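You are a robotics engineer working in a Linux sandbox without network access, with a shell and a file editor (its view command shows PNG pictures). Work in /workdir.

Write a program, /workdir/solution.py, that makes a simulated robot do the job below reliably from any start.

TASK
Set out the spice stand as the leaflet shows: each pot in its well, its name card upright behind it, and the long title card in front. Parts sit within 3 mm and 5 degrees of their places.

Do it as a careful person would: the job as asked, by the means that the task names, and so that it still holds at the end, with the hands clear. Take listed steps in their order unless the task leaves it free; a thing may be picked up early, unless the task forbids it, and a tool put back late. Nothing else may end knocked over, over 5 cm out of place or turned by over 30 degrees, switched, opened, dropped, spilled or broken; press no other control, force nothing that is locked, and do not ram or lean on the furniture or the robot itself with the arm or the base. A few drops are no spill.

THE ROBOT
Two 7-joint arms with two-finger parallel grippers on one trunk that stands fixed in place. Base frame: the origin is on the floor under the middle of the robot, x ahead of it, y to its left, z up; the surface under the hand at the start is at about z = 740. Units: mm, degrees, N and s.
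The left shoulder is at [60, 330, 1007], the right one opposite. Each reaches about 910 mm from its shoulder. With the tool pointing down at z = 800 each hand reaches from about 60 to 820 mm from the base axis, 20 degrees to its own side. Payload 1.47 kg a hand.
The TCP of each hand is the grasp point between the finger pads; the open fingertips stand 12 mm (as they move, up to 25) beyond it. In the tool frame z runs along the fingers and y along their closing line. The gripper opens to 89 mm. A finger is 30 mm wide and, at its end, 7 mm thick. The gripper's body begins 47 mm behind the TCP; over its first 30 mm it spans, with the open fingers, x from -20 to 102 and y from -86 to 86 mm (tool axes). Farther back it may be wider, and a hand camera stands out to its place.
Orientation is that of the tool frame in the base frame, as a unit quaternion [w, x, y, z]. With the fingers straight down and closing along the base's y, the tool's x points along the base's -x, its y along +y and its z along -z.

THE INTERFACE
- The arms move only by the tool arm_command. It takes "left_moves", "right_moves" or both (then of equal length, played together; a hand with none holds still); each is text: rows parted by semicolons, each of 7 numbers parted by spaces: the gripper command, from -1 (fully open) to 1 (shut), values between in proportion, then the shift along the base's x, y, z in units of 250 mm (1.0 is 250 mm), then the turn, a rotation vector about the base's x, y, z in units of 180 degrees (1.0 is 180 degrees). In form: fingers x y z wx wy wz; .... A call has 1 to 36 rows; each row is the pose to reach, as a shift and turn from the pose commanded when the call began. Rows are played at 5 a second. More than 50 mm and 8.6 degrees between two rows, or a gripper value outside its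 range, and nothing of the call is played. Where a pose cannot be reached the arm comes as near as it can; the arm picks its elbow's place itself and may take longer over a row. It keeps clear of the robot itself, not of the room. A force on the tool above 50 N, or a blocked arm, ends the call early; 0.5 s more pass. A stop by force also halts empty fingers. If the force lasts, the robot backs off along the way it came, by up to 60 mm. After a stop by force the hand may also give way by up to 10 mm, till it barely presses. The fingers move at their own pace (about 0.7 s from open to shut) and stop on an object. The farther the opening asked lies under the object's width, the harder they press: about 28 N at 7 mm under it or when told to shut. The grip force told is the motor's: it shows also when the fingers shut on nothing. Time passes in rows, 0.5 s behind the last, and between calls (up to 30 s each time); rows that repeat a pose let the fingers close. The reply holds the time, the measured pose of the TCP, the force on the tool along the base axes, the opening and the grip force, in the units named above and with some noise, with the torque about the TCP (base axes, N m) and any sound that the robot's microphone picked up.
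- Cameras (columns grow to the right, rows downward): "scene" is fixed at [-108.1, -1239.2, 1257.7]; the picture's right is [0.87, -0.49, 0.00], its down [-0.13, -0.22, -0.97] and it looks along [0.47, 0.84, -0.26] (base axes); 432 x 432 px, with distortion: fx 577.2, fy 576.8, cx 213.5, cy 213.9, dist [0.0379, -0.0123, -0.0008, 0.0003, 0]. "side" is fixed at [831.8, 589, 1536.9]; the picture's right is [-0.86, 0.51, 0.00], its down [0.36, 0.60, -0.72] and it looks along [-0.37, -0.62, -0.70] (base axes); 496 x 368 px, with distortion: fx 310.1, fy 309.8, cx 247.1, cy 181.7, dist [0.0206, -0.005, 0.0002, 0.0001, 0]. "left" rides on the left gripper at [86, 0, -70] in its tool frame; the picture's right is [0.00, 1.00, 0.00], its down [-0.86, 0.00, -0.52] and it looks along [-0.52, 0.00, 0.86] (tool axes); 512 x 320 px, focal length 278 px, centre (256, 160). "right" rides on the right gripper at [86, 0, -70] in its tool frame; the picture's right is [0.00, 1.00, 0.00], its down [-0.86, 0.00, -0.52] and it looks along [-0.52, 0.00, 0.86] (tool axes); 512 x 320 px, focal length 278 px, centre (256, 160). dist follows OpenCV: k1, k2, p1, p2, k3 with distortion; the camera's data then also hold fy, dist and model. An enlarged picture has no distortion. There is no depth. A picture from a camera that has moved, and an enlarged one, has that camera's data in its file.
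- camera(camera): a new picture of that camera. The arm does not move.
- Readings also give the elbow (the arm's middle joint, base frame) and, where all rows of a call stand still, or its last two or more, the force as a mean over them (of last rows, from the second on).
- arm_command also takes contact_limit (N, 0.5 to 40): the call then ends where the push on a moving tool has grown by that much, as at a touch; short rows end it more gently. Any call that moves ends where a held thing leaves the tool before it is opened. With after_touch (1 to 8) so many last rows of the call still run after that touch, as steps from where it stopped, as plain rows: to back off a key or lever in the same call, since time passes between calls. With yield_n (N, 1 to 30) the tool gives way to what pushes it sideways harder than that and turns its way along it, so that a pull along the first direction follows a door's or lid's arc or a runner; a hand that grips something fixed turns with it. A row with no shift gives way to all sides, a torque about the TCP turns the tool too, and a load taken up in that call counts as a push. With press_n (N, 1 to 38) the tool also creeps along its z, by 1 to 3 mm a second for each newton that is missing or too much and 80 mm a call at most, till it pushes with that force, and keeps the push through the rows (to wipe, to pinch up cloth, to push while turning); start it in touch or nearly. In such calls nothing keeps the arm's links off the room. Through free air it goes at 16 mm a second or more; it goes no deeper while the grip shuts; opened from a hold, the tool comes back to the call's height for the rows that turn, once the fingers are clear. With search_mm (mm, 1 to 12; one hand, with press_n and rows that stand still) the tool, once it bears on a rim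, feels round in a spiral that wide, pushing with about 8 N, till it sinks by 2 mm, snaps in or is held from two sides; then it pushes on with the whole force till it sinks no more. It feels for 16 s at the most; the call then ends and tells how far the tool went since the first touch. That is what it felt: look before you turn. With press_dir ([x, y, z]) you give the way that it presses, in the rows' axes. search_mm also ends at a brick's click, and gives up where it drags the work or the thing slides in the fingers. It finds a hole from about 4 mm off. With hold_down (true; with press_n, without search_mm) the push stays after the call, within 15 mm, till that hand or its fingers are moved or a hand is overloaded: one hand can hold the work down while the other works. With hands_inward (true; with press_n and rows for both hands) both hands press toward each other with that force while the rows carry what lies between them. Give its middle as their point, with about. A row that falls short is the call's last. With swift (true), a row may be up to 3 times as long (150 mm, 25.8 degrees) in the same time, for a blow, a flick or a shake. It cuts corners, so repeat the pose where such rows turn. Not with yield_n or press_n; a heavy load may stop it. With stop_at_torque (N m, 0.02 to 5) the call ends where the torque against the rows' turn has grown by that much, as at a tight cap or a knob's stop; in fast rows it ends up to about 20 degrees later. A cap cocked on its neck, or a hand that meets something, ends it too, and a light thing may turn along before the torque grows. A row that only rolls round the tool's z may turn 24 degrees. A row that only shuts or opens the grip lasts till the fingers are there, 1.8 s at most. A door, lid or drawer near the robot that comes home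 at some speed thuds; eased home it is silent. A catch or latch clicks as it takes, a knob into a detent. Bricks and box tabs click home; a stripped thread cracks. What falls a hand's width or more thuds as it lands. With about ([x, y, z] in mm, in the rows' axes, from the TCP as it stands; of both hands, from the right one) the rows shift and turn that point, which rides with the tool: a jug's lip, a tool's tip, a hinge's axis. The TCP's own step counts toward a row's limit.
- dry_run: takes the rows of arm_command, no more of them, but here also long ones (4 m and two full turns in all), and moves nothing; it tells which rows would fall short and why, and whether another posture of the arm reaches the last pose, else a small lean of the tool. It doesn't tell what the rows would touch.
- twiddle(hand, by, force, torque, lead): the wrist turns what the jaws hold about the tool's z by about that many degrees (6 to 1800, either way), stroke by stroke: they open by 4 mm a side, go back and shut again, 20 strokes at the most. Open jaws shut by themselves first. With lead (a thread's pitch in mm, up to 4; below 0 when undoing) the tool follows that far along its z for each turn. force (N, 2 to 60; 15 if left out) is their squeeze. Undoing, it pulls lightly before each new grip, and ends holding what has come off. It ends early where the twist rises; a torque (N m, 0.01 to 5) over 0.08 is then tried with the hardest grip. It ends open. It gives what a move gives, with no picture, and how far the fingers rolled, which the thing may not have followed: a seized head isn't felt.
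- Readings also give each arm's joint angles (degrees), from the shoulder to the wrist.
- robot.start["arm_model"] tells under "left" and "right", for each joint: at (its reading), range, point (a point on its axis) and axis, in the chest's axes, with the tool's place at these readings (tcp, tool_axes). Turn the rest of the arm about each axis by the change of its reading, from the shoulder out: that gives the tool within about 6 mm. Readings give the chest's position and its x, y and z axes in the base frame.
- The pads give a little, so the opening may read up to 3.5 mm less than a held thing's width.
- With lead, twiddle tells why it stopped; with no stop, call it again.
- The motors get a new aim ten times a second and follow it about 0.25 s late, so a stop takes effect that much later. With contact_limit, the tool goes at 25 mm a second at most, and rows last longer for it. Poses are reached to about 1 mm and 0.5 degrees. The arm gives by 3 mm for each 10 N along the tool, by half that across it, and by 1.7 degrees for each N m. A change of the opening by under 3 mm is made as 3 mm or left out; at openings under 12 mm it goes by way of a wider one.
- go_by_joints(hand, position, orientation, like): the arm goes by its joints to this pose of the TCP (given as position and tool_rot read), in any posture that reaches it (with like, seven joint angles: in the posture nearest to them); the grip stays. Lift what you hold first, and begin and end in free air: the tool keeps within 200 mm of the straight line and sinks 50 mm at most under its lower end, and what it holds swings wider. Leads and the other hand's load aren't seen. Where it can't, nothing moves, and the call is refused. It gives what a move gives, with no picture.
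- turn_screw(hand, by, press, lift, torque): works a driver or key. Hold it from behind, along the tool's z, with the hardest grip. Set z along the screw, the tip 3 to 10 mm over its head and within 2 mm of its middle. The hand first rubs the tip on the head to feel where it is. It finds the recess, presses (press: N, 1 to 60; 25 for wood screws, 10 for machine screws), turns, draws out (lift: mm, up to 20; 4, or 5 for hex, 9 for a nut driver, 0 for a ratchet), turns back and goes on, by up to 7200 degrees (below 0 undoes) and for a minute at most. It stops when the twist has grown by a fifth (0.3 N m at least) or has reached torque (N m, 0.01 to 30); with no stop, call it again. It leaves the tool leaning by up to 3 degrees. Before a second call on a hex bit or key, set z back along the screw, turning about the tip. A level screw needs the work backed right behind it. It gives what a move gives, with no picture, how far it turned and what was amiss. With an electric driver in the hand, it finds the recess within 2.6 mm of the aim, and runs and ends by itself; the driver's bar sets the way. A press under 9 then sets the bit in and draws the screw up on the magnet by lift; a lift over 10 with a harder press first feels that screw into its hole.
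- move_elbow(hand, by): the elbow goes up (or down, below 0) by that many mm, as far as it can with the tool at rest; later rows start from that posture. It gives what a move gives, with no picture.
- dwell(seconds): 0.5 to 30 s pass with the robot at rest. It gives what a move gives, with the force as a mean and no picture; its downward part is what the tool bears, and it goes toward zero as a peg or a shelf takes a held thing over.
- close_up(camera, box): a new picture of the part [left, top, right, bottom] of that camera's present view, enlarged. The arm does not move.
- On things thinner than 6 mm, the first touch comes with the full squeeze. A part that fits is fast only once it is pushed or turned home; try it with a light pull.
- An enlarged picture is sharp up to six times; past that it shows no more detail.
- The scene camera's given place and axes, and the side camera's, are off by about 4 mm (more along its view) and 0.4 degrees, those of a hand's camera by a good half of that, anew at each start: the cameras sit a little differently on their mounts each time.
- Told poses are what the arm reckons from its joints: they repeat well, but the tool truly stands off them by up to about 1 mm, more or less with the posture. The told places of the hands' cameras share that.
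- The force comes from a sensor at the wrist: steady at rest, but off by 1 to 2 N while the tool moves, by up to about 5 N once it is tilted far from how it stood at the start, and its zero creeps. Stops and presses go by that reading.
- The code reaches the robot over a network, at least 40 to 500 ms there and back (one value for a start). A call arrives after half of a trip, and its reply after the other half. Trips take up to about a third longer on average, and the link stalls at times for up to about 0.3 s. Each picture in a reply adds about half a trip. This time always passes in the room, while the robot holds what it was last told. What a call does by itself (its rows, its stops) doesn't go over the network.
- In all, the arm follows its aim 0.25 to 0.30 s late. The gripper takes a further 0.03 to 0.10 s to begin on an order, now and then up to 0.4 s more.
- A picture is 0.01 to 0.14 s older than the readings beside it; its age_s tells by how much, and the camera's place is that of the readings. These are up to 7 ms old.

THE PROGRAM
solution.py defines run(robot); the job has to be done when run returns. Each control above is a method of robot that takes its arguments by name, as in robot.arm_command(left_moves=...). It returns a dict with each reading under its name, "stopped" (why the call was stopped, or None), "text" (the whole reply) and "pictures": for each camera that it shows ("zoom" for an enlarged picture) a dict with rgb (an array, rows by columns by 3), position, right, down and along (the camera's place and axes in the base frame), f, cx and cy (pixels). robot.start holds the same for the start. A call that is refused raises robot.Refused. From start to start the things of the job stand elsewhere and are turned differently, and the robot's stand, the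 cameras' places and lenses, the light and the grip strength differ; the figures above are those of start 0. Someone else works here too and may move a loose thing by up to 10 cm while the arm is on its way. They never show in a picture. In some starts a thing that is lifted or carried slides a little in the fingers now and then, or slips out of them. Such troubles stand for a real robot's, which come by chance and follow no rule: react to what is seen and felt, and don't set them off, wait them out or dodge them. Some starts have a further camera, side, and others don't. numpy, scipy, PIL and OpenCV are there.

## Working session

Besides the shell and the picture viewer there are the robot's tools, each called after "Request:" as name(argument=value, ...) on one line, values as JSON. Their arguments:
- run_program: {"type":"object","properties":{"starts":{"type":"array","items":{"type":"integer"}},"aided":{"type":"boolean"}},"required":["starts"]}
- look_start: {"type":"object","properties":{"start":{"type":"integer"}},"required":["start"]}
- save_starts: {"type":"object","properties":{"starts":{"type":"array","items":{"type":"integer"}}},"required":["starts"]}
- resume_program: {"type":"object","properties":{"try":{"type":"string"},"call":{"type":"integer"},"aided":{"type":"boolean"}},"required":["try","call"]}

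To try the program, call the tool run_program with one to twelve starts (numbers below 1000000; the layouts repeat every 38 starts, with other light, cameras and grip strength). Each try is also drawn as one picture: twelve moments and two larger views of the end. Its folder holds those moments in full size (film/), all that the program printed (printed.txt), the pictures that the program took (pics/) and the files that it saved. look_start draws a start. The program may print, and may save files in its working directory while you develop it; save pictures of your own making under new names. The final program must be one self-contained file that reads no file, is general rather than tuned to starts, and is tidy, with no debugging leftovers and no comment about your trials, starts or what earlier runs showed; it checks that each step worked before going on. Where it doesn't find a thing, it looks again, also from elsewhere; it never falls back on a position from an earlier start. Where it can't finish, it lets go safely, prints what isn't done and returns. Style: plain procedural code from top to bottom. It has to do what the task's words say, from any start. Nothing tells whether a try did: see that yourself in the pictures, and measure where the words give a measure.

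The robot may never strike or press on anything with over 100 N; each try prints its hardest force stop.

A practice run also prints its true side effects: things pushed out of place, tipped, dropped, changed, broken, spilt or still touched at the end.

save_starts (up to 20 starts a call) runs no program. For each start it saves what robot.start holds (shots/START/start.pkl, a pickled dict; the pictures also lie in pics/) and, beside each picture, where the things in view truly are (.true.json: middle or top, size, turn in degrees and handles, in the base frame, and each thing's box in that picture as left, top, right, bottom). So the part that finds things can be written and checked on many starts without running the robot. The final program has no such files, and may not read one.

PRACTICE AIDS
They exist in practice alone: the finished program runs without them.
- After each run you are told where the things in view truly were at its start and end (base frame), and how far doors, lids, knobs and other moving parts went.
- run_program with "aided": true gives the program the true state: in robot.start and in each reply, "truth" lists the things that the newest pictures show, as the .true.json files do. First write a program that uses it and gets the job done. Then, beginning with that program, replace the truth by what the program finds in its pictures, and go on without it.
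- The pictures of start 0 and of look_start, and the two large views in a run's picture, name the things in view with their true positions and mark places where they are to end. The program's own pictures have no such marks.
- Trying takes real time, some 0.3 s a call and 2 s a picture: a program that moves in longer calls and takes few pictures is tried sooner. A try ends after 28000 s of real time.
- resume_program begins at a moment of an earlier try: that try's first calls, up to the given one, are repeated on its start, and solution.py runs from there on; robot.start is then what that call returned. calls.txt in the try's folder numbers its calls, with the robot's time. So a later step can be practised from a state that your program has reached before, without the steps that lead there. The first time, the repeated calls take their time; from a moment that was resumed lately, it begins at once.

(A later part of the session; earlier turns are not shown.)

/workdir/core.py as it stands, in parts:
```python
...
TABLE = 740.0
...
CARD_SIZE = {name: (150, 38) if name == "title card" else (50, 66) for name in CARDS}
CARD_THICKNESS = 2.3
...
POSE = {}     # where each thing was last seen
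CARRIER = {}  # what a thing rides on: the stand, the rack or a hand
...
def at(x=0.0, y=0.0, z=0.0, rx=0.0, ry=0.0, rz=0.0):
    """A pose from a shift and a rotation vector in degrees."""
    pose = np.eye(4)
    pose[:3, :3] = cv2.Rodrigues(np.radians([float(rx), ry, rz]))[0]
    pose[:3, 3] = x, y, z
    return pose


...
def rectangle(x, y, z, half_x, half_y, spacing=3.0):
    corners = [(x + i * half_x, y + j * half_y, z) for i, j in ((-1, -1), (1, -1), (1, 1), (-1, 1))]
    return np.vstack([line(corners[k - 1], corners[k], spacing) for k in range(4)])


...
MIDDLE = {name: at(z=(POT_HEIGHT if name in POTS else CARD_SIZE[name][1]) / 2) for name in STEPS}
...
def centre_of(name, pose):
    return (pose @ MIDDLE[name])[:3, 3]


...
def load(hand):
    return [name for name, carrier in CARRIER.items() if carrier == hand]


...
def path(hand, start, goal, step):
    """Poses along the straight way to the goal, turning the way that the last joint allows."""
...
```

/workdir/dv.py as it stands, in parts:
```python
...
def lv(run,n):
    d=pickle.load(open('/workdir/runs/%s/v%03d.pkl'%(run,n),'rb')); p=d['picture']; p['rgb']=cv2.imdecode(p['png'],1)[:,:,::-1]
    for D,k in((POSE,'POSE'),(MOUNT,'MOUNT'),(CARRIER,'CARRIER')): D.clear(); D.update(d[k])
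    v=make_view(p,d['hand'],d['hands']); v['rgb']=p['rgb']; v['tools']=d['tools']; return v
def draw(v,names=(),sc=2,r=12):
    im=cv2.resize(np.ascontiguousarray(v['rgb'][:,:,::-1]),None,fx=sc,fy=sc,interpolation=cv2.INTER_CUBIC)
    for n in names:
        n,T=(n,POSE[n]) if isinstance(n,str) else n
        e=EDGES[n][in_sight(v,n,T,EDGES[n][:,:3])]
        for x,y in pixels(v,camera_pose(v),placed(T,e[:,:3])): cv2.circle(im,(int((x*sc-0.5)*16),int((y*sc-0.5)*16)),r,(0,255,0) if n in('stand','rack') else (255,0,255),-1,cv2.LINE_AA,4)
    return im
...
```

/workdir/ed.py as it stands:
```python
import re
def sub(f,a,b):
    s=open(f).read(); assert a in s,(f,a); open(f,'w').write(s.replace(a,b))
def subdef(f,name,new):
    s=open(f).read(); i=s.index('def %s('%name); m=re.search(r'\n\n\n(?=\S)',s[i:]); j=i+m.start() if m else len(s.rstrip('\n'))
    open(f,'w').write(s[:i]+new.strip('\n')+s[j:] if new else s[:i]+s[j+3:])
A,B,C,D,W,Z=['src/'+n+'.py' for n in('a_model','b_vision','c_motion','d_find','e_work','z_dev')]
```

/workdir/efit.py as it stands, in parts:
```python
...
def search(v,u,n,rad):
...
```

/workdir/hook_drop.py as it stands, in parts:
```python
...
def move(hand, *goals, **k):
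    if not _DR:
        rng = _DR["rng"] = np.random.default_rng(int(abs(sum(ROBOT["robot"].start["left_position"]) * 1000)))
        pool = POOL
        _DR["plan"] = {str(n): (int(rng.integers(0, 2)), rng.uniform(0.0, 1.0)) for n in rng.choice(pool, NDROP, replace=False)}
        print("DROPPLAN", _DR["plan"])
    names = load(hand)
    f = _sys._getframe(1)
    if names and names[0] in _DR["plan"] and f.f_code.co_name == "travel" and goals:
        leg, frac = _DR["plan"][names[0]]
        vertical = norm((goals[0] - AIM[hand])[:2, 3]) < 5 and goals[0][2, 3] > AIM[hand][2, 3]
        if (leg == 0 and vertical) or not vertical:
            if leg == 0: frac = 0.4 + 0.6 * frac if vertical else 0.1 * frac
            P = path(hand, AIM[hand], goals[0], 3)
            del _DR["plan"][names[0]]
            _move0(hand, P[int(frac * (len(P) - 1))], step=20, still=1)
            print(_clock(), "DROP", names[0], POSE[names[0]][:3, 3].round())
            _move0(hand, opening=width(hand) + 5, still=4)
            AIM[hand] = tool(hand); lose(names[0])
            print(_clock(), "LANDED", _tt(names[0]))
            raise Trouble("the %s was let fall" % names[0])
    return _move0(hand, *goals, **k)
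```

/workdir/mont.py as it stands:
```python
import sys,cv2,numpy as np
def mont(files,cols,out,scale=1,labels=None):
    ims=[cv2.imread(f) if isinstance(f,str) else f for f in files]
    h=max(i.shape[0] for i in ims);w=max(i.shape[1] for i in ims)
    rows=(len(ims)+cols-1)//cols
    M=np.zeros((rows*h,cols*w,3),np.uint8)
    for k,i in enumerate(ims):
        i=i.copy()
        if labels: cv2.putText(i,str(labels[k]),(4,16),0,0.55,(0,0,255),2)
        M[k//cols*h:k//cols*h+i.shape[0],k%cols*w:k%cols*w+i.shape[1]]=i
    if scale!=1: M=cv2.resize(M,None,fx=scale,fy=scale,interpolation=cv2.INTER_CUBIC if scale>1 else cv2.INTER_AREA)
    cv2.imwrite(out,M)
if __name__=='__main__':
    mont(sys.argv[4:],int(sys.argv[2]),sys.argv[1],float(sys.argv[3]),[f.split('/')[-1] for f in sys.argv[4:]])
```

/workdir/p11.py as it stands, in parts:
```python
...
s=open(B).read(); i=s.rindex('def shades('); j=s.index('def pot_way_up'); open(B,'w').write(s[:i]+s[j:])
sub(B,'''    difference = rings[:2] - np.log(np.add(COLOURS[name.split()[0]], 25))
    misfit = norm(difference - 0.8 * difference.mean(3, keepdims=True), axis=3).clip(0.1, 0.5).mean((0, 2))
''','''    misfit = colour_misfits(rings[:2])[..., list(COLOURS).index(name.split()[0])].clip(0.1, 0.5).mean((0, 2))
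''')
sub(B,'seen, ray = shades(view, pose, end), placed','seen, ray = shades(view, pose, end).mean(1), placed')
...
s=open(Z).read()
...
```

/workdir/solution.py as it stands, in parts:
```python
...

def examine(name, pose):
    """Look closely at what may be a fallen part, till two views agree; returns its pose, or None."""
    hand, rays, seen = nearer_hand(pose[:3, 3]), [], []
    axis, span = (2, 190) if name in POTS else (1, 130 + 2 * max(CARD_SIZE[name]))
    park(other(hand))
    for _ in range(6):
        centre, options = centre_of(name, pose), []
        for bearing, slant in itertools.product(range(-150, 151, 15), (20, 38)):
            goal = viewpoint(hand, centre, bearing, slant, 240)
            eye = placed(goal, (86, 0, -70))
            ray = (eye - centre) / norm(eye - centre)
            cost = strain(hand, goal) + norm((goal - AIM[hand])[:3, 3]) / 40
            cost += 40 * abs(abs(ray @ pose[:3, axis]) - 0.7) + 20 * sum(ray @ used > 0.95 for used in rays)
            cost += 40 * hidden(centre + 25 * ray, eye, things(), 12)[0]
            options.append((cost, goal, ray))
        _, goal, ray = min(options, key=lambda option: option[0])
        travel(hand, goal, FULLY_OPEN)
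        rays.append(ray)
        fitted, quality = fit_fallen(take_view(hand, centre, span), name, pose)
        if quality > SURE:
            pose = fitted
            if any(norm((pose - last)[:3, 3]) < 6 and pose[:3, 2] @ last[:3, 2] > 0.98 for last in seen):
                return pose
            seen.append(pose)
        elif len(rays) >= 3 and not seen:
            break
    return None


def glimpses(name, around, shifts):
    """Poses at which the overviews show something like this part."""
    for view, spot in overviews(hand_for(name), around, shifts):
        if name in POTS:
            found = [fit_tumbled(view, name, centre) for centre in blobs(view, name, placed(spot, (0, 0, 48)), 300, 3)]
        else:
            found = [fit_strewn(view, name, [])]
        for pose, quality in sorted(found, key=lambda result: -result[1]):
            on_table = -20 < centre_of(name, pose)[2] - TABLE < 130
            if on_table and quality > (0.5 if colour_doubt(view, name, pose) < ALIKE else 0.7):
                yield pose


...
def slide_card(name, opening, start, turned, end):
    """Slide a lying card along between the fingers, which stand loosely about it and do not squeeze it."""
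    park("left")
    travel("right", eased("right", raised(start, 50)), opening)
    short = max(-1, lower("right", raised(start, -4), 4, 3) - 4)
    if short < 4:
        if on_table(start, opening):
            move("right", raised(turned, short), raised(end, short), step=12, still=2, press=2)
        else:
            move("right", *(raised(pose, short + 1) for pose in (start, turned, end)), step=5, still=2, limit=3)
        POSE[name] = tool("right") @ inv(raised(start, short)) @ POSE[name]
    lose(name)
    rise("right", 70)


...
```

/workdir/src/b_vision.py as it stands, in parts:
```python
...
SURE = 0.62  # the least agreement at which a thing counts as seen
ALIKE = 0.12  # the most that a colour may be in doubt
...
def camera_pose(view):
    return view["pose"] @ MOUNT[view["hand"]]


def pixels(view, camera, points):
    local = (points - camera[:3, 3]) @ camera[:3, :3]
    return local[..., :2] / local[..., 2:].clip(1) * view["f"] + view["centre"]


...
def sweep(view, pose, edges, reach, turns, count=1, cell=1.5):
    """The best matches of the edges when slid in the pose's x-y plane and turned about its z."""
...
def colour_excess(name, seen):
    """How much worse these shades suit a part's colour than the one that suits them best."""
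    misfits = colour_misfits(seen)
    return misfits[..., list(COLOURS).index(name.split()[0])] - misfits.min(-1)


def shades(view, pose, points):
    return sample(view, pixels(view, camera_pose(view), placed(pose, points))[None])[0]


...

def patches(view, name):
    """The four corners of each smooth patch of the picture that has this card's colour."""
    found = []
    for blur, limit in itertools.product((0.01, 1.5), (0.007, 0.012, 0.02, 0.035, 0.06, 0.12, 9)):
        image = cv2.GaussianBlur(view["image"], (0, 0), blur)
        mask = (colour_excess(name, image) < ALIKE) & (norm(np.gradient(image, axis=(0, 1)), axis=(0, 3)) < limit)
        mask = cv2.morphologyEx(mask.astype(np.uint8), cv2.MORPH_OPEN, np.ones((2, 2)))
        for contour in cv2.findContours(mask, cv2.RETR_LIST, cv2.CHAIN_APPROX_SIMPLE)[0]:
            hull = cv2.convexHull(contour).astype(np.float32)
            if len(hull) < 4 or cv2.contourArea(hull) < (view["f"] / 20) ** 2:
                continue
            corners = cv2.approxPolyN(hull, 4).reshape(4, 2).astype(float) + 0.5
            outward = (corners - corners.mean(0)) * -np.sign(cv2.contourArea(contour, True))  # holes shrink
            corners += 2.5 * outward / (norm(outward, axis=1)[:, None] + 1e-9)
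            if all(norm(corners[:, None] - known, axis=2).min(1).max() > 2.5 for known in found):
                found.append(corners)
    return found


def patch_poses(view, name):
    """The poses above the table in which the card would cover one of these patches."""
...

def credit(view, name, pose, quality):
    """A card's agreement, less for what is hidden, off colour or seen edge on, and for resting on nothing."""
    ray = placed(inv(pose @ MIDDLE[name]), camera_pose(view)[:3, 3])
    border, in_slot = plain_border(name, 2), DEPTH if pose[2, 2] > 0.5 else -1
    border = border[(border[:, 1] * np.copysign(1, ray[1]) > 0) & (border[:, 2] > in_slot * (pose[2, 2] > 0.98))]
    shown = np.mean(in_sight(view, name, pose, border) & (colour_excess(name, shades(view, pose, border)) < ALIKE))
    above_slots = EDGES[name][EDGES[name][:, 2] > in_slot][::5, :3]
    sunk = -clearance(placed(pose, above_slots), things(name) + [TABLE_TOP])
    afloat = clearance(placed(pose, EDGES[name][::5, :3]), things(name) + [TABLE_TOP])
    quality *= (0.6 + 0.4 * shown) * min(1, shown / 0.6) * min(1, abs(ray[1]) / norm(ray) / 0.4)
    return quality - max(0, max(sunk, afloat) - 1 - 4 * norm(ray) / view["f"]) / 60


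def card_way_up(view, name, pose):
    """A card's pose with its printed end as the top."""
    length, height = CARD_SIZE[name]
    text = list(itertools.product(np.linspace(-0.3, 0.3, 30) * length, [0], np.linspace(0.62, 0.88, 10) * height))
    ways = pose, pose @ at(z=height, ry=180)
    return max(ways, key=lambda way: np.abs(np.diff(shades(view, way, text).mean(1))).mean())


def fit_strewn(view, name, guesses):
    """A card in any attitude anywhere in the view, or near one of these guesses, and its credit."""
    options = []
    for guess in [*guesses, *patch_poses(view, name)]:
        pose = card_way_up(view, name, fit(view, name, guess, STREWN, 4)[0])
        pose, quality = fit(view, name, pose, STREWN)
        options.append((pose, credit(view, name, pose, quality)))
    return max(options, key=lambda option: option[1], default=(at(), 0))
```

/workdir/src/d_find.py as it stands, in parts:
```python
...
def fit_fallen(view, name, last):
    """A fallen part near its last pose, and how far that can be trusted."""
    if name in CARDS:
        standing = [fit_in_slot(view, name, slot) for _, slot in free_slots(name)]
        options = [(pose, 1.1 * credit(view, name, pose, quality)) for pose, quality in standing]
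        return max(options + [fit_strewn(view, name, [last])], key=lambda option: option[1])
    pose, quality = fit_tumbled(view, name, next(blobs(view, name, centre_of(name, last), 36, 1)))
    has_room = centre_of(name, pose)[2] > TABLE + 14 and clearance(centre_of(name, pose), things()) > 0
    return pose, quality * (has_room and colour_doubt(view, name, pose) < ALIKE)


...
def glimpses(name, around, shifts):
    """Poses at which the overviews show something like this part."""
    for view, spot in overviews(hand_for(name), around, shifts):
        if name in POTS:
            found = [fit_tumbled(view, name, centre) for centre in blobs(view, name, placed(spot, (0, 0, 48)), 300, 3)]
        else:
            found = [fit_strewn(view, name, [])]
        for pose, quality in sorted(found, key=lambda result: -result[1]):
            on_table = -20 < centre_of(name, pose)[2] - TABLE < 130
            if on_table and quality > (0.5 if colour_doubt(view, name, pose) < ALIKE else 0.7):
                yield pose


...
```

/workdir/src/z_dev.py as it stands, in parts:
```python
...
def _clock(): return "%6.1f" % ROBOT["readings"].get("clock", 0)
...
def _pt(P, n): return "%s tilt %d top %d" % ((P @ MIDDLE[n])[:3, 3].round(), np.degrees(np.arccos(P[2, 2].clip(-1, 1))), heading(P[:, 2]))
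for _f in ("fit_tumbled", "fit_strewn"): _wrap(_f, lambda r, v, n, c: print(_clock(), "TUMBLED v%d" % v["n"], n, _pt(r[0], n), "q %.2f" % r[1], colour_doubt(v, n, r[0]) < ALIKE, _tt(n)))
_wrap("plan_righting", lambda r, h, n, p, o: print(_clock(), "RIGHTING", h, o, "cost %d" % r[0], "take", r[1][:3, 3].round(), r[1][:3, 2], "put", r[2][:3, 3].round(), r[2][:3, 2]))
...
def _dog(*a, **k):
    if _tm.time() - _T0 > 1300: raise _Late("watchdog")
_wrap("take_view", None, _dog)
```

```bash
cd /workdir && cat mkset.py e22.py; ls runs | tail -50 | tr '\n' ' '; df -h . | tail -1
```

```text
from dv import *
import re,os,sys
S=[]
for run in sorted(os.listdir('runs')):
    if int(run[:3])<58 or not os.path.exists('runs/%s/log.txt'%run): continue
    seen={}
    for l in open('runs/%s/log.txt'%run):
        m=re.search(r'TUMBLED v(\d+) (\w+ card) .* TRUE (\[.*\]) (\d+)',l)
        if m: seen[int(m[1])]=(m[2],eval(m[3]),int(m[4]))
    cnt={}
    for n,(name,c,t) in seen.items():
        v=lv(run,n); px=pixels(v,camera_pose(v),np.array(c)); close=v['f']>300
        if not ((px>v['size']*(0.2 if close else 0.05)).all() and (px<v['size']*(0.8 if close else 0.95)).all()): continue
        key=(name,tuple(np.round(np.array(c)/10)),close); cnt[key]=cnt.get(key,0)+1
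        if cnt[key]<=(4 if close else 3): S.append((run,n,name,c,t,close))
pickle.dump(S,open('cardset.pkl','wb')); print(len(S),sum(s[5] for s in S))
ov=[s for s in S if not s[5]]
mont([draw(lv(s[0],s[1]),[],0.75) for s in ov[:24]],4,'v/a.png',1,['%s/%d %s'%(s[0][9:],s[1],s[2][:4]) for s in ov[:24]])
from dv import *
ok=0;S=pickle.load(open('cardset.pkl','rb'))
for run,n,name,c,t,close in S:
    v=lv(run,n); POSE.pop(name,None); t0=time.time(); p,m=fit_strewn(v,name,[])
    e=norm(centre_of(name,p)-c); et=abs(np.degrees(np.arccos(p[2,2].clip(-1,1)))-t)
    good=e<(5 if close else 30); ok+=good
    if not good or m<0.7 or et>8: print(run[9:],n,name[:4],'C' if close else 'O','m %.2f err %.0f tilt %.0f %.1fs'%(m,e,et,time.time()-t0),'' if good else 'BAD')
print(ok,len(S))
050_start206 050_start207 050_start208 050_start209 050_start210 050_start211 051_start103 051_start210 052_start210 053_start103 054_start300 054_start301 054_start302 054_start303 054_start304 054_start305 054_start306 054_start307 054_start308 054_start309 054_start310 054_start311 055_start306 056_start306 057_start306 058_start306 059_start1 059_start10 059_start11 059_start12 059_start2 059_start3 059_start4 059_start5 059_start6 059_start7 059_start8 059_start9 060_start1 060_start10 060_start11 060_start12 060_start2 060_start3 060_start4 060_start5 060_start6 060_start7 060_start8 060_start9 /dev/vda        252G  6.7G   75G   9% /
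```

```bash
cd /workdir && cat > mkset.py <<'EOF'
from dv import *
import re,os,sys
S=[];N=[]
for run in sorted(os.listdir('runs')):
    if int(run[:3])<58 or not os.path.exists('runs/%s/log.txt'%run): continue
    seen={}
    for l in open('runs/%s/log.txt'%run):
        m=re.search(r'TUMBLED v(\d+) (\w+ card) .* TRUE (\[.*\]) (\d+)',l)
        if m: seen[int(m[1])]=(m[2],eval(m[3]),int(m[4]))
    cnt={}
    for n,(name,c,t) in seen.items():
        if run=='060_start9' and n>73: continue
        v=lv(run,n); px=pixels(v,camera_pose(v),np.array(c)); close=norm(camera_pose(v)[:3,3]-c)<300
        if not ((px>v['size']*0.15).all() and (px<v['size']*0.85).all()):
            if ((px<-30).any() or (px>v['size']+30).any()):
                key=(name,'neg'); cnt[key]=cnt.get(key,0)+1
                if cnt[key]<=(12 if name[:4] in('salt','pepp') else 2): N.append((run,n,name,c,t,close))
            continue
        key=(name,tuple(np.round(np.array(c)/10)),close); cnt[key]=cnt.get(key,0)+1
        if cnt[key]<=((6 if name[:4] in('salt','pepp') else 2) if close else 2): S.append((run,n,name,c,t,close))
pickle.dump((S,N),open('cardset.pkl','wb')); print(len(S),sum(s[5] for s in S),len(N))
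EOF
python3 mkset.py
cat > e22.py <<'EOF'
from dv import *
from multiprocessing import Pool
cv2.setNumThreads(1)
S,N=pickle.load(open('cardset.pkl','rb'))
def one(s):
    run,n,name,c,t,close=s
    v=lv(run,n); POSE.pop(name,None); CARRIER.pop(name,None); t0=time.time()
    rng=np.random.default_rng(n)
    last=at(*(np.array(c)+rng.uniform(-15,15,3)*(1,1,0)),rx=30)@inv(MIDDLE[name])
    if s in N:
        C=camera_pose(v); last=at(*(C[:3,3]+C[:3,2]*(760-C[2,3])/C[2,2]))
    p,m=fit_fallen(v,name,last) if close else fit_strewn(v,name,[])
    return p,m,time.time()-t0
with Pool(2) as P: R=P.map(one,S+N,4)
ok=0;okc=0;wrong=0
for (run,n,name,c,t,close),(p,m,dt) in zip(S,R):
    e=norm(centre_of(name,p)-c); et=abs(np.degrees(np.arccos(p[2,2].clip(-1,1)))-t)
    good=e<(6 if close else 30) and (et<15 or not close); sure=m>(SURE if close else 0.5); ok+=good and sure; wrong+=sure and not good
    if not (good and sure): print(run[1:3]+run[9:],n,name[:4],'C' if close else 'O','m %.2f err %.0f tilt %.0f/%d'%(m,e,et,t),'' if good else 'BAD',end=' | ')
print(); print('ok',ok,'of',len(S),'wrong and sure',wrong,'time %.1f'%np.mean([r[2] for r in R]))
print('neg',[(s[0][1:3]+s[0][9:],s[1],s[2][:4],round(r[1],2)) for s,r in zip(N,R[len(S):]) if r[1]>0.5],len(N))
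pickle.dump(R,open('e22.pkl','wb'))
EOF
time python3 e22.py
```

```text
239 204 71
5910 70 papr O m 0.64 err 59 tilt 37/90 BAD | 5910 86 papr C m 0.65 err 33 tilt 84/90 BAD | 5910 87 papr C m 0.30 err 6 tilt 2/90  | 592 66 titl C m 0.87 err 9 tilt 2/121 BAD | 593 48 papr O m 0.31 err 53 tilt 12/50 BAD | 593 62 papr O m 0.21 err 31 tilt 87/50 BAD | 596 33 pepp O m 0.41 err 16 tilt 17/102  | 596 45 pepp C m 0.66 err 15 tilt 18/90 BAD | 597 35 salt O m 0.57 err 403 tilt 11/90 BAD | 597 67 pepp C m 0.62 err 23 tilt 24/77 BAD | 597 88 pepp C m 0.48 err 15 tilt 29/77 BAD | 598 65 titl C m 0.44 err 48 tilt 33/23 BAD | 601 43 suma O m 0.48 err 14 tilt 177/0  | 6010 28 pepp C m 0.93 err 9 tilt 2/102 BAD | 6011 45 papr C m 0.92 err 10 tilt 7/0 BAD | 6011 54 papr O m 0.20 err 66 tilt 14/0 BAD | 6012 53 turm C m 0.49 err 24 tilt 14/90 BAD | 6012 56 turm C m 0.79 err 6 tilt 3/90 BAD | 6012 58 turm C m 0.65 err 9 tilt 3/90 BAD | 603 44 papr C m 0.70 err 10 tilt 0/55 BAD | 603 45 papr C m 0.67 err 10 tilt 2/55 BAD | 604 76 titl O m 0.33 err 26 tilt 128/0  | 606 29 pepp C m 0.63 err 41 tilt 41/102 BAD | 606 30 pepp C m 0.69 err 1 tilt 18/102 BAD | 606 33 pepp C m 0.68 err 21 tilt 29/101 BAD | 606 35 pepp C m 0.60 err 16 tilt 26/90 BAD | 606 36 pepp C m 0.71 err 21 tilt 20/90 BAD | 606 37 pepp C m 0.85 err 18 tilt 6/90 BAD | 606 38 pepp C m 0.43 err 10 tilt 7/90 BAD | 606 39 pepp C m 0.67 err 12 tilt 31/90 BAD | 606 41 pepp O m 0.60 err 228 tilt 27/90 BAD | 606 45 pepp O m 0.49 err 239 tilt 78/90 BAD | 607 23 salt C m 0.51 err 63 tilt 77/55 BAD | 607 24 salt C m 0.63 err 63 tilt 35/55 BAD | 607 25 salt C m 0.43 err 29 tilt 71/55 BAD | 607 26 salt C m 0.45 err 108 tilt 80/55 BAD | 607 27 salt C m 0.42 err 6 tilt 3/55 BAD | 607 28 salt C m 0.66 err 36 tilt 106/55 BAD | 607 29 salt O m 0.75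 err 166 tilt 77/55 BAD | 607 33 salt O m 0.50 err 340 tilt 78/55 BAD | 
ok 199 of 239 wrong and sure 21 time 2.0
neg [('58306', 10, 'salt', np.float64(0.57)), ('58306', 12, 'salt', np.float64(0.64)), ('597', 31, 'salt', np.float64(0.82)), ('597', 33, 'salt', np.float64(0.54)), ('597', 34, 'salt', np.float64(0.7)), ('597', 36, 'salt', np.float64(0.55)), ('597', 98, 'pepp', np.float64(0.59)), ('597', 99, 'pepp', np.float64(0.66)), ('607', 36, 'salt', np.float64(0.69)), ('607', 39, 'salt', np.float64(0.51)), ('607', 40, 'salt', np.float64(0.58)), ('607', 42, 'salt', np.float64(0.53))] 71
real	5m5.979s
user	9m23.490s
sys	0m41.476s
```

```bash
cd /workdir && cat > e24.py <<'EOF'
from dv import *
S,N=pickle.load(open('cardset.pkl','rb')); R=pickle.load(open('e22.pkl','rb')); ims=[];L=[]
for (run,n,name,c,t,close),(p,m,dt) in zip(S,R):
    e=norm(centre_of(name,p)-c); et=abs(np.degrees(np.arccos(p[2,2].clip(-1,1)))-t)
    good=e<(6 if close else 30) and (et<15 or not close); sure=m>(SURE if close else 0.5)
    if not (good and sure) and (close or 'all' in sys.argv):
        v=lv(run,n); POSE.pop(name,None); ims.append(draw(v,[(name,p)],0.62,10)); L.append('%s/%d %.2f'%(run[1:3]+run[9:],n,m))
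mont(ims[:30],5,'v/a.png',1,L)
EOF
python3 e24.py
```

```text
(no output)
```

View /workdir/v/a.png

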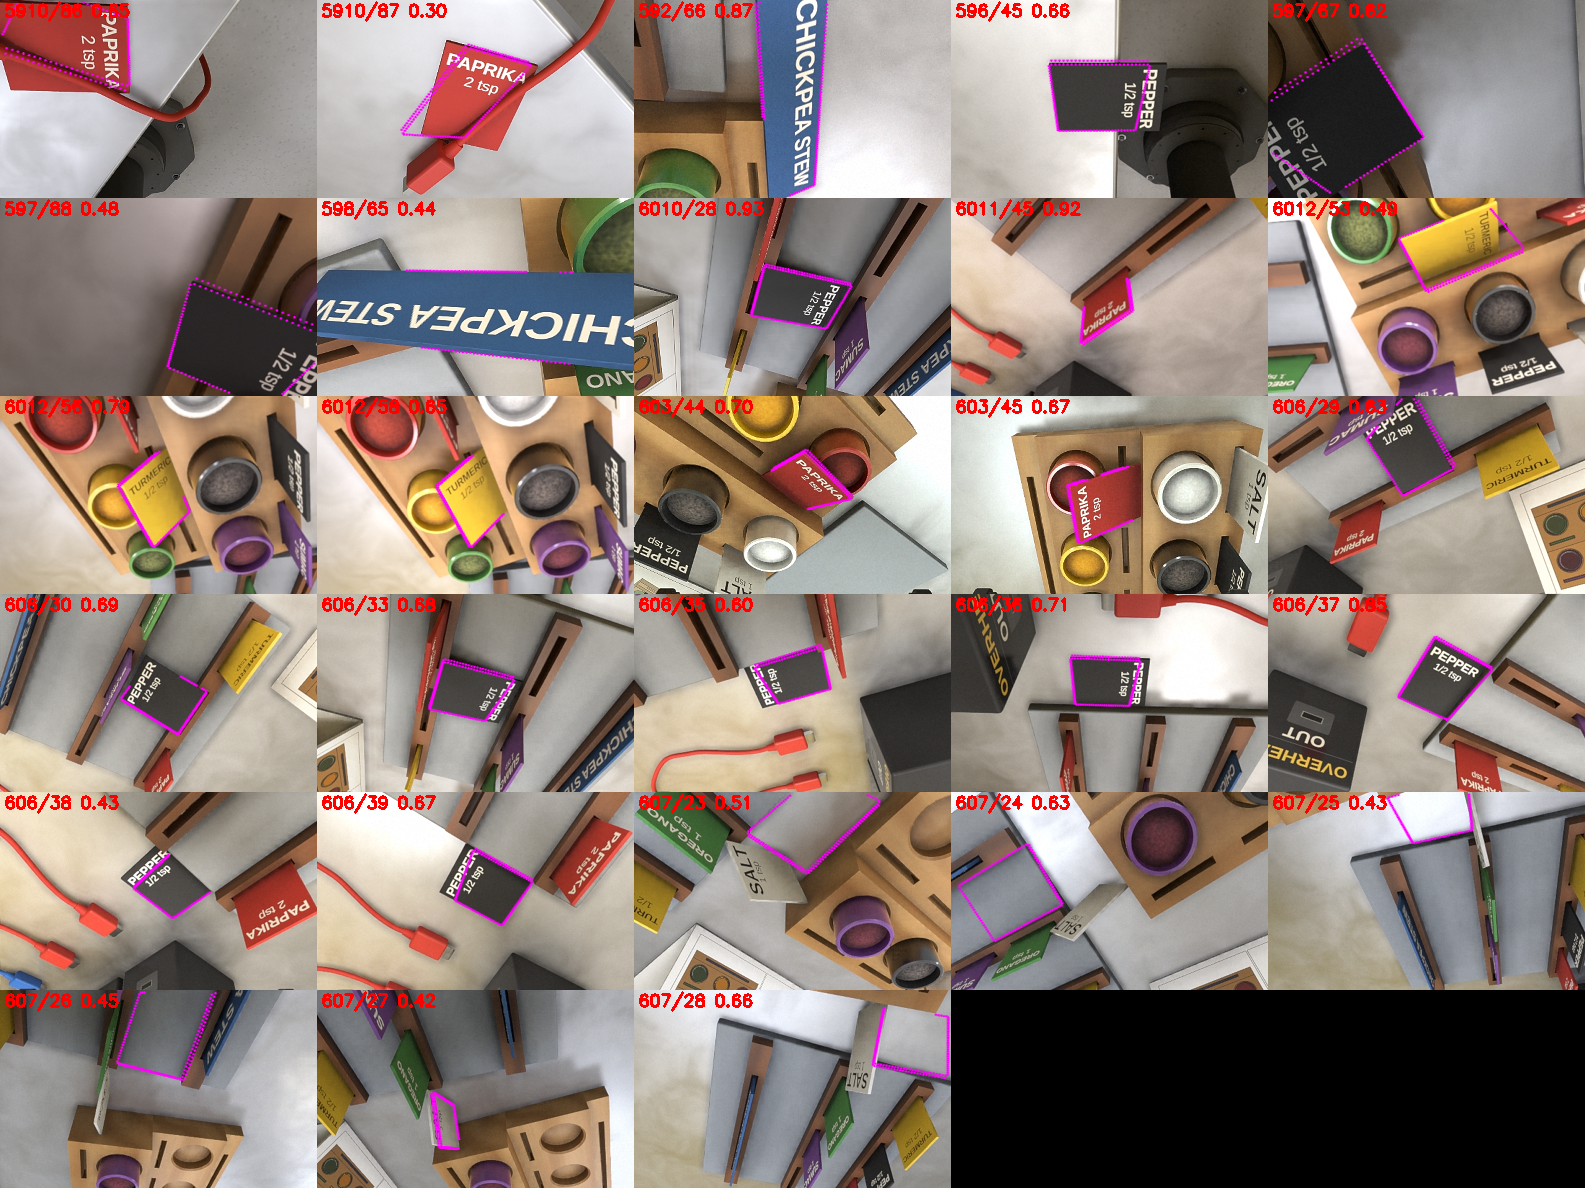

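```bash
cd /workdir && cat > p13.py <<'EOF'
from ed import *
subdef(B, "patches", '''def patches(view, name):
    """The four corners of each smooth patch of the picture that has this card's colour."""
    found, letters = [], cv2.getStructuringElement(cv2.MORPH_ELLIPSE, (int(view["f"] / 40) * 2 + 1,) * 2)
    for blur, limit in itertools.product((0.01, 1.5), (0.007, 0.012, 0.02, 0.035, 0.06, 0.12, 9)):
        image = cv2.GaussianBlur(view["image"], (0, 0), blur)
        mask = (colour_excess(name, image) < ALIKE) & (norm(np.gradient(image, axis=(0, 1)), axis=(0, 3)) < limit)
        mask = cv2.morphologyEx(mask.astype(np.uint8), cv2.MORPH_OPEN, np.ones((2, 2)))
        masks = mask, cv2.morphologyEx(mask, cv2.MORPH_CLOSE, letters)
        for contour in sum((cv2.findContours(mask, cv2.RETR_LIST, cv2.CHAIN_APPROX_SIMPLE)[0] for mask in masks), ()):
            hull = cv2.convexHull(contour).astype(np.float32)
            if len(hull) < 4 or cv2.contourArea(hull) < (view["f"] / 20) ** 2:
                continue
            corners = cv2.approxPolyN(hull, 4).reshape(4, 2).astype(float) + 0.5
            outward = (corners - corners.mean(0)) * -np.sign(cv2.contourArea(contour, True))  # holes shrink
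            corners += 2.5 * outward / (norm(outward, axis=1)[:, None] + 1e-9)
            if all(norm(corners[:, None] - known, axis=2).min(1).max() > 2.5 for known in found):
                found.append(corners)
    return found
''')
subdef(B, "card_way_up", '''def flat_poses(view, name, around, reach):
    """The poses near this point in which the card would lie flat on the table, along edges of the picture."""
    face = MIDDLE[name] @ at(rx=90)
    table = at(around[0], around[1], TABLE + CARD_THICKNESS / 2)
    edges = rectangle(0, 0, 1, *np.divide(CARD_SIZE[name], 2))
    return [pose @ inv(face) for pose in sweep(view, table, edges, reach, range(0, 180, 3), 4, 2)]


def card_way_up(view, name, pose):
    """A card's pose with its printed end as the top."""
    return max(pose, pose @ at(z=CARD_SIZE[name][1], ry=180), key=lambda way: lettering(view, name, way))
''')
sub(B, '''def credit(view''', '''def lettering(view, name, pose):
    """How much the picture's brightness varies along the lines where a card has its name."""
    length, height = CARD_SIZE[name]
    text = list(itertools.product(np.linspace(-0.3, 0.3, 30) * length, [0], np.linspace(0.62, 0.88, 10) * height))
    return np.median(np.abs(np.diff(shades(view, pose, text).mean(1).reshape(30, 10), axis=0)).mean(0))


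def credit(view''')
EOF
python3 p13.py && cat > e25.py <<'EOF'
from dv import *
S,N=pickle.load(open('cardset.pkl','rb')); R=pickle.load(open('e22.pkl','rb'))
G={};Bd=[]
for i,((run,n,name,c,t,close),(p,m,dt)) in enumerate(zip(S+N,R)):
    e=norm(centre_of(name,p)-c); v=lv(run,n)
    length,height=CARD_SIZE[name]
    text = list(itertools.product(np.linspace(-0.3, 0.3, 30) * length, [0], np.linspace(0.62, 0.88, 10) * height))
    sh=shades(v,p,text).mean(1).reshape(30,10); d=np.abs(np.diff(sh,axis=0)).mean(0)
    f=(np.median(d),d.mean(),np.sort(d)[-3:].mean(), np.median(np.abs(np.diff(sh,axis=0)),axis=0).max())
    if e<(6 if close else 30) and m>0.5: G.setdefault((name[:4],close),[]).append(f)
    elif e>50 and m>0.4: Bd.append((name[:4],close,round(m,2),np.round(f,3)))
for k,x in G.items(): print(k,len(x),np.min(x,0).round(3),np.median(x,0).round(3))
np.set_printoptions(precision=3)
for b in Bd: print(*b)
EOF
python3 e25.py
```

```text
('salt', np.False_) 2 [0.02 0.03 0.06 0.06] [0.02 0.03 0.06 0.07]
('salt', np.True_) 30 [0.08 0.09 0.17 0.09] [0.11 0.14 0.29 0.22]
('papr', np.False_) 3 [0.   0.01 0.01 0.  ] [0.03 0.03 0.04 0.03]
('papr', np.True_) 25 [0.09 0.09 0.16 0.16] [0.13 0.14 0.26 0.3 ]
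('turm', np.False_) 2 [0.   0.01 0.01 0.01] [0.01 0.01 0.01 0.01]
('turm', np.True_) 13 [0.03 0.04 0.07 0.09] [0.08 0.09 0.17 0.22]
('titl', np.False_) 10 [0.05 0.06 0.08 0.08] [0.14 0.13 0.2  0.2 ]
('titl', np.True_) 26 [0.17 0.15 0.23 0.22] [0.26 0.22 0.29 0.28]
('pepp', np.True_) 53 [0.11 0.11 0.2  0.2 ] [0.22 0.18 0.3  0.32]
('pepp', np.False_) 4 [0.01 0.04 0.09 0.07] [0.04 0.05 0.1  0.09]
('suma', np.True_) 16 [0.08 0.07 0.13 0.12] [0.11 0.12 0.2  0.24]
('suma', np.False_) 1 [0.04 0.04 0.05 0.05] [0.04 0.04 0.05 0.05]
('oreg', np.True_) 14 [0.07 0.07 0.12 0.12] [0.09 0.09 0.16 0.16]
('oreg', np.False_) 1 [0.02 0.02 0.04 0.04] [0.02 0.02 0.04 0.04]
papr False 0.64 [0.031 0.033 0.044 0.045]
salt False 0.57 [0.016 0.022 0.038 0.026]
pepp False 0.6 [0.003 0.004 0.007 0.005]
pepp False 0.49 [0.013 0.013 0.019 0.011]
salt True 0.51 [0.011 0.011 0.012 0.012]
salt True 0.63 [0.007 0.007 0.008 0.007]
salt True 0.45 [0.009 0.008 0.01  0.01 ]
salt False 0.75 [0.053 0.052 0.06  0.064]
salt False 0.5 [0.039 0.037 0.04  0.045]
salt True 0.57 [0.011 0.011 0.012 0.01 ]
salt False 0.64 [0.009 0.009 0.012 0.014]
salt True 0.4 [0.01  0.011 0.013 0.014]
salt True 0.82 [0.039 0.035 0.061 0.004]
salt True 0.41 [0.038 0.038 0.053 0.026]
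salt False 0.54 [0.003 0.003 0.003 0.003]
salt False 0.7 [0.002 0.002 0.003 0.003]
salt True 0.55 [0.01  0.01  0.01  0.009]
salt True 0.41 [0.01  0.01  0.011 0.011]
pepp True 0.49 [0.05  0.05  0.055 0.028]
pepp True 0.59 [0.009 0.009 0.011 0.01 ]
pepp True 0.66 [0.01  0.01  0.011 0.012]
pepp False 0.5 [0.006 0.007 0.011 0.012]
salt True 0.4 [0.011 0.015 0.024 0.011]
salt False 0.69 [0.007 0.007 0.008 0.008]
salt False 0.44 [0.004 0.004 0.005 0.005]
salt True 0.51 [0.007 0.007 0.008 0.008]
salt True 0.58 [0.008 0.009 0.01  0.011]
salt True 0.53 [0.009 0.011 0.015 0.014]
salt False 0.48 [0.003 0.005 0.011 0.002]
salt True 0.44 [0.023 0.025 0.037 0.017]
```

```bash
cd /workdir && cat > p14.py <<'EOF'
from ed import *
sub(B, "    return np.median(np.abs(np.diff(shades(view, pose, text).mean(1).reshape(30, 10), axis=0)).mean(0))",
       "    return np.median(np.abs(np.diff(shades(view, pose, text).mean(1).reshape(30, 10), axis=0)), axis=0).max()")
sub(B, '''less for what is hidden, off colour or seen edge on, and for resting on nothing."""''', '''less where it is hidden, off colour, blank or seen edge on, or rests on nothing."""''')
sub(B, '''    return quality - max(0, max(sunk''', '''    quality *= 0.5 + 0.5 * min(1, lettering(view, name, pose) * norm(ray) / view["f"] / 0.03)
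    return quality - max(0, max(sunk''')
sub(B, '''def fit_strewn(view, name, guesses):
    """A card in any attitude anywhere in the view, or near one of these guesses, and its credit."""
    options = []
    for guess in [*guesses, *patch_poses(view, name)]:
''', '''def fit_strewn(view, name, last, reach):
    """A card in any attitude anywhere in the view, above all within reach of its last pose, and its credit."""
    options = []
    for guess in [last, *flat_poses(view, name, last[:3, 3], reach), *patch_poses(view, name)]:
''')
sub(B, "key=lambda option: option[1], default=(at(), 0))", "key=lambda option: option[1])")
sub(D, "fit_strewn(view, name, [last])", "fit_strewn(view, name, last, 100)")
sub(D, "fit_strewn(view, name, [])", "fit_strewn(view, name, spot, 250)")
sub(Z, "lambda r, v, n, c: print(_clock(), \"TUMBLED", "lambda r, v, n, *c: print(_clock(), \"TUMBLED")
sub('e22.py', "fit_strewn(v,name,[])", "fit_strewn(v,name,at(*(camera_pose(v)[:3,3]+camera_pose(v)[:3,2]*(740-camera_pose(v)[2,3])/camera_pose(v)[2,2])),250)")
EOF
python3 p14.py && time python3 e22.py
```

```text
592 66 titl C m 0.87 err 9 tilt 2/121 BAD | 593 48 papr O m 0.31 err 53 tilt 68/50 BAD | 593 62 papr O m 0.21 err 31 tilt 87/50 BAD | 596 33 pepp O m 0.36 err 79 tilt 60/102 BAD | 597 67 pepp C m 0.60 err 6 tilt 18/77 BAD | 597 88 pepp C m 0.25 err 15 tilt 55/77 BAD | 598 65 titl C m 0.45 err 46 tilt 22/23 BAD | 6010 28 pepp C m 0.93 err 9 tilt 2/102 BAD | 6011 45 papr C m 0.92 err 10 tilt 7/0 BAD | 6011 54 papr O m 0.35 err 52 tilt 32/0 BAD | 6012 56 turm C m 0.79 err 6 tilt 3/90 BAD | 6012 58 turm C m 0.65 err 9 tilt 3/90 BAD | 603 45 papr C m 0.70 err 9 tilt 5/55 BAD | 604 76 titl O m 0.33 err 19 tilt 52/0  | 606 29 pepp C m 0.55 err 7 tilt 6/102 BAD | 606 30 pepp C m 0.69 err 1 tilt 18/102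 BAD | 606 33 pepp C m 0.39 err 14 tilt 8/101 BAD | 606 37 pepp C m 0.90 err 17 tilt 7/90 BAD | 606 38 pepp C m 0.43 err 32 tilt 2/90 BAD | 606 41 pepp O m 0.44 err 177 tilt 20/90 BAD | 606 45 pepp O m 0.43 err 12 tilt 6/90  | 607 23 salt C m 0.51 err 6 tilt 5/55 BAD | 607 24 salt C m 0.33 err 63 tilt 35/55 BAD | 607 25 salt C m 0.30 err 117 tilt 22/55 BAD | 607 26 salt C m 0.26 err 52 tilt 34/55 BAD | 607 27 salt C m 0.40 err 6 tilt 3/55 BAD | 607 28 salt C m 0.33 err 40 tilt 39/55 BAD | 607 29 salt O m 0.75 err 166 tilt 77/55 BAD | 607 33 salt O m 0.50 err 340 tilt 78/55 BAD | 
ok 210 of 239 wrong and sure 9 time 2.7
neg [] 71
real	6m56.873s
user	12m52.973s
sys	0m47.766s
```

```bash
cd /workdir && cat > p15.py <<'EOF'
from ed import *
sub(D, '''def examine(name, pose):''', '''def within_reach(name, pose):
    x, _, z = centre_of(name, pose)
    return x < 900 and -20 < z - TABLE < 130


def examine(name, pose):''')
sub(D, '''        if quality > SURE:
            pose = fitted
            if any(norm((pose - last)[:3, 3]) < 6 and pose[:3, 2] @ last[:3, 2] > 0.98 for last in seen):
                return pose
            seen.append(pose)
        elif''', '''        if quality > 0.5 and within_reach(name, fitted):
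            seen.append((quality, fitted))
            alike = [(merit, last) for merit, last in seen
                     if norm((fitted - last)[:3, 3]) < 6 and fitted[:3, 2] @ last[:3, 2] > 0.98]
            merit, pose = max(alike, key=lambda option: option[0])
            if len(alike) > 1 and merit > SURE:
                return pose
            pose = max(seen, key=lambda option: option[0])[1]
        elif''')
sub(D, '''            on_table = -20 < centre_of(name, pose)[2] - TABLE < 130
            if on_table and quality >''', '''            if within_reach(name, pose) and quality >''')
sub(W, "step=12, still=2, press=2)", "step=12, still=2, press=4)")
s=open('hook_drop.py').read()
s=s.replace('''(int(rng.integers(0, 2)), rng.uniform(0.0, 1.0))''','''(int(rng.uniform() < FAR), rng.uniform(0.0, 1.0))''')
s=s.replace('''        if (leg == 0 and vertical) or not vertical:
            if leg == 0: frac = 0.4 + 0.6 * frac if vertical else 0.1 * frac
''','''        if (leg == 0 and vertical and frac < 0.25) or not vertical:
            if leg == 0: frac = 0.4 + 2.4 * frac if vertical else 0.2 * (frac - 0.25)
''')
open('hook_drop.py','w').write(s)
EOF
python3 p15.py && ./build.sh && (echo; echo 'POOL = CARDS; NDROP = 2; FAR = 0.0'; cat hook_drop.py) >> solution.py && sed -i 's/_T0 > 1300/_T0 > 1800/' solution.py src/z_dev.py && python3 -m py_compile solution.py
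```

```text
1897 solution.py
```

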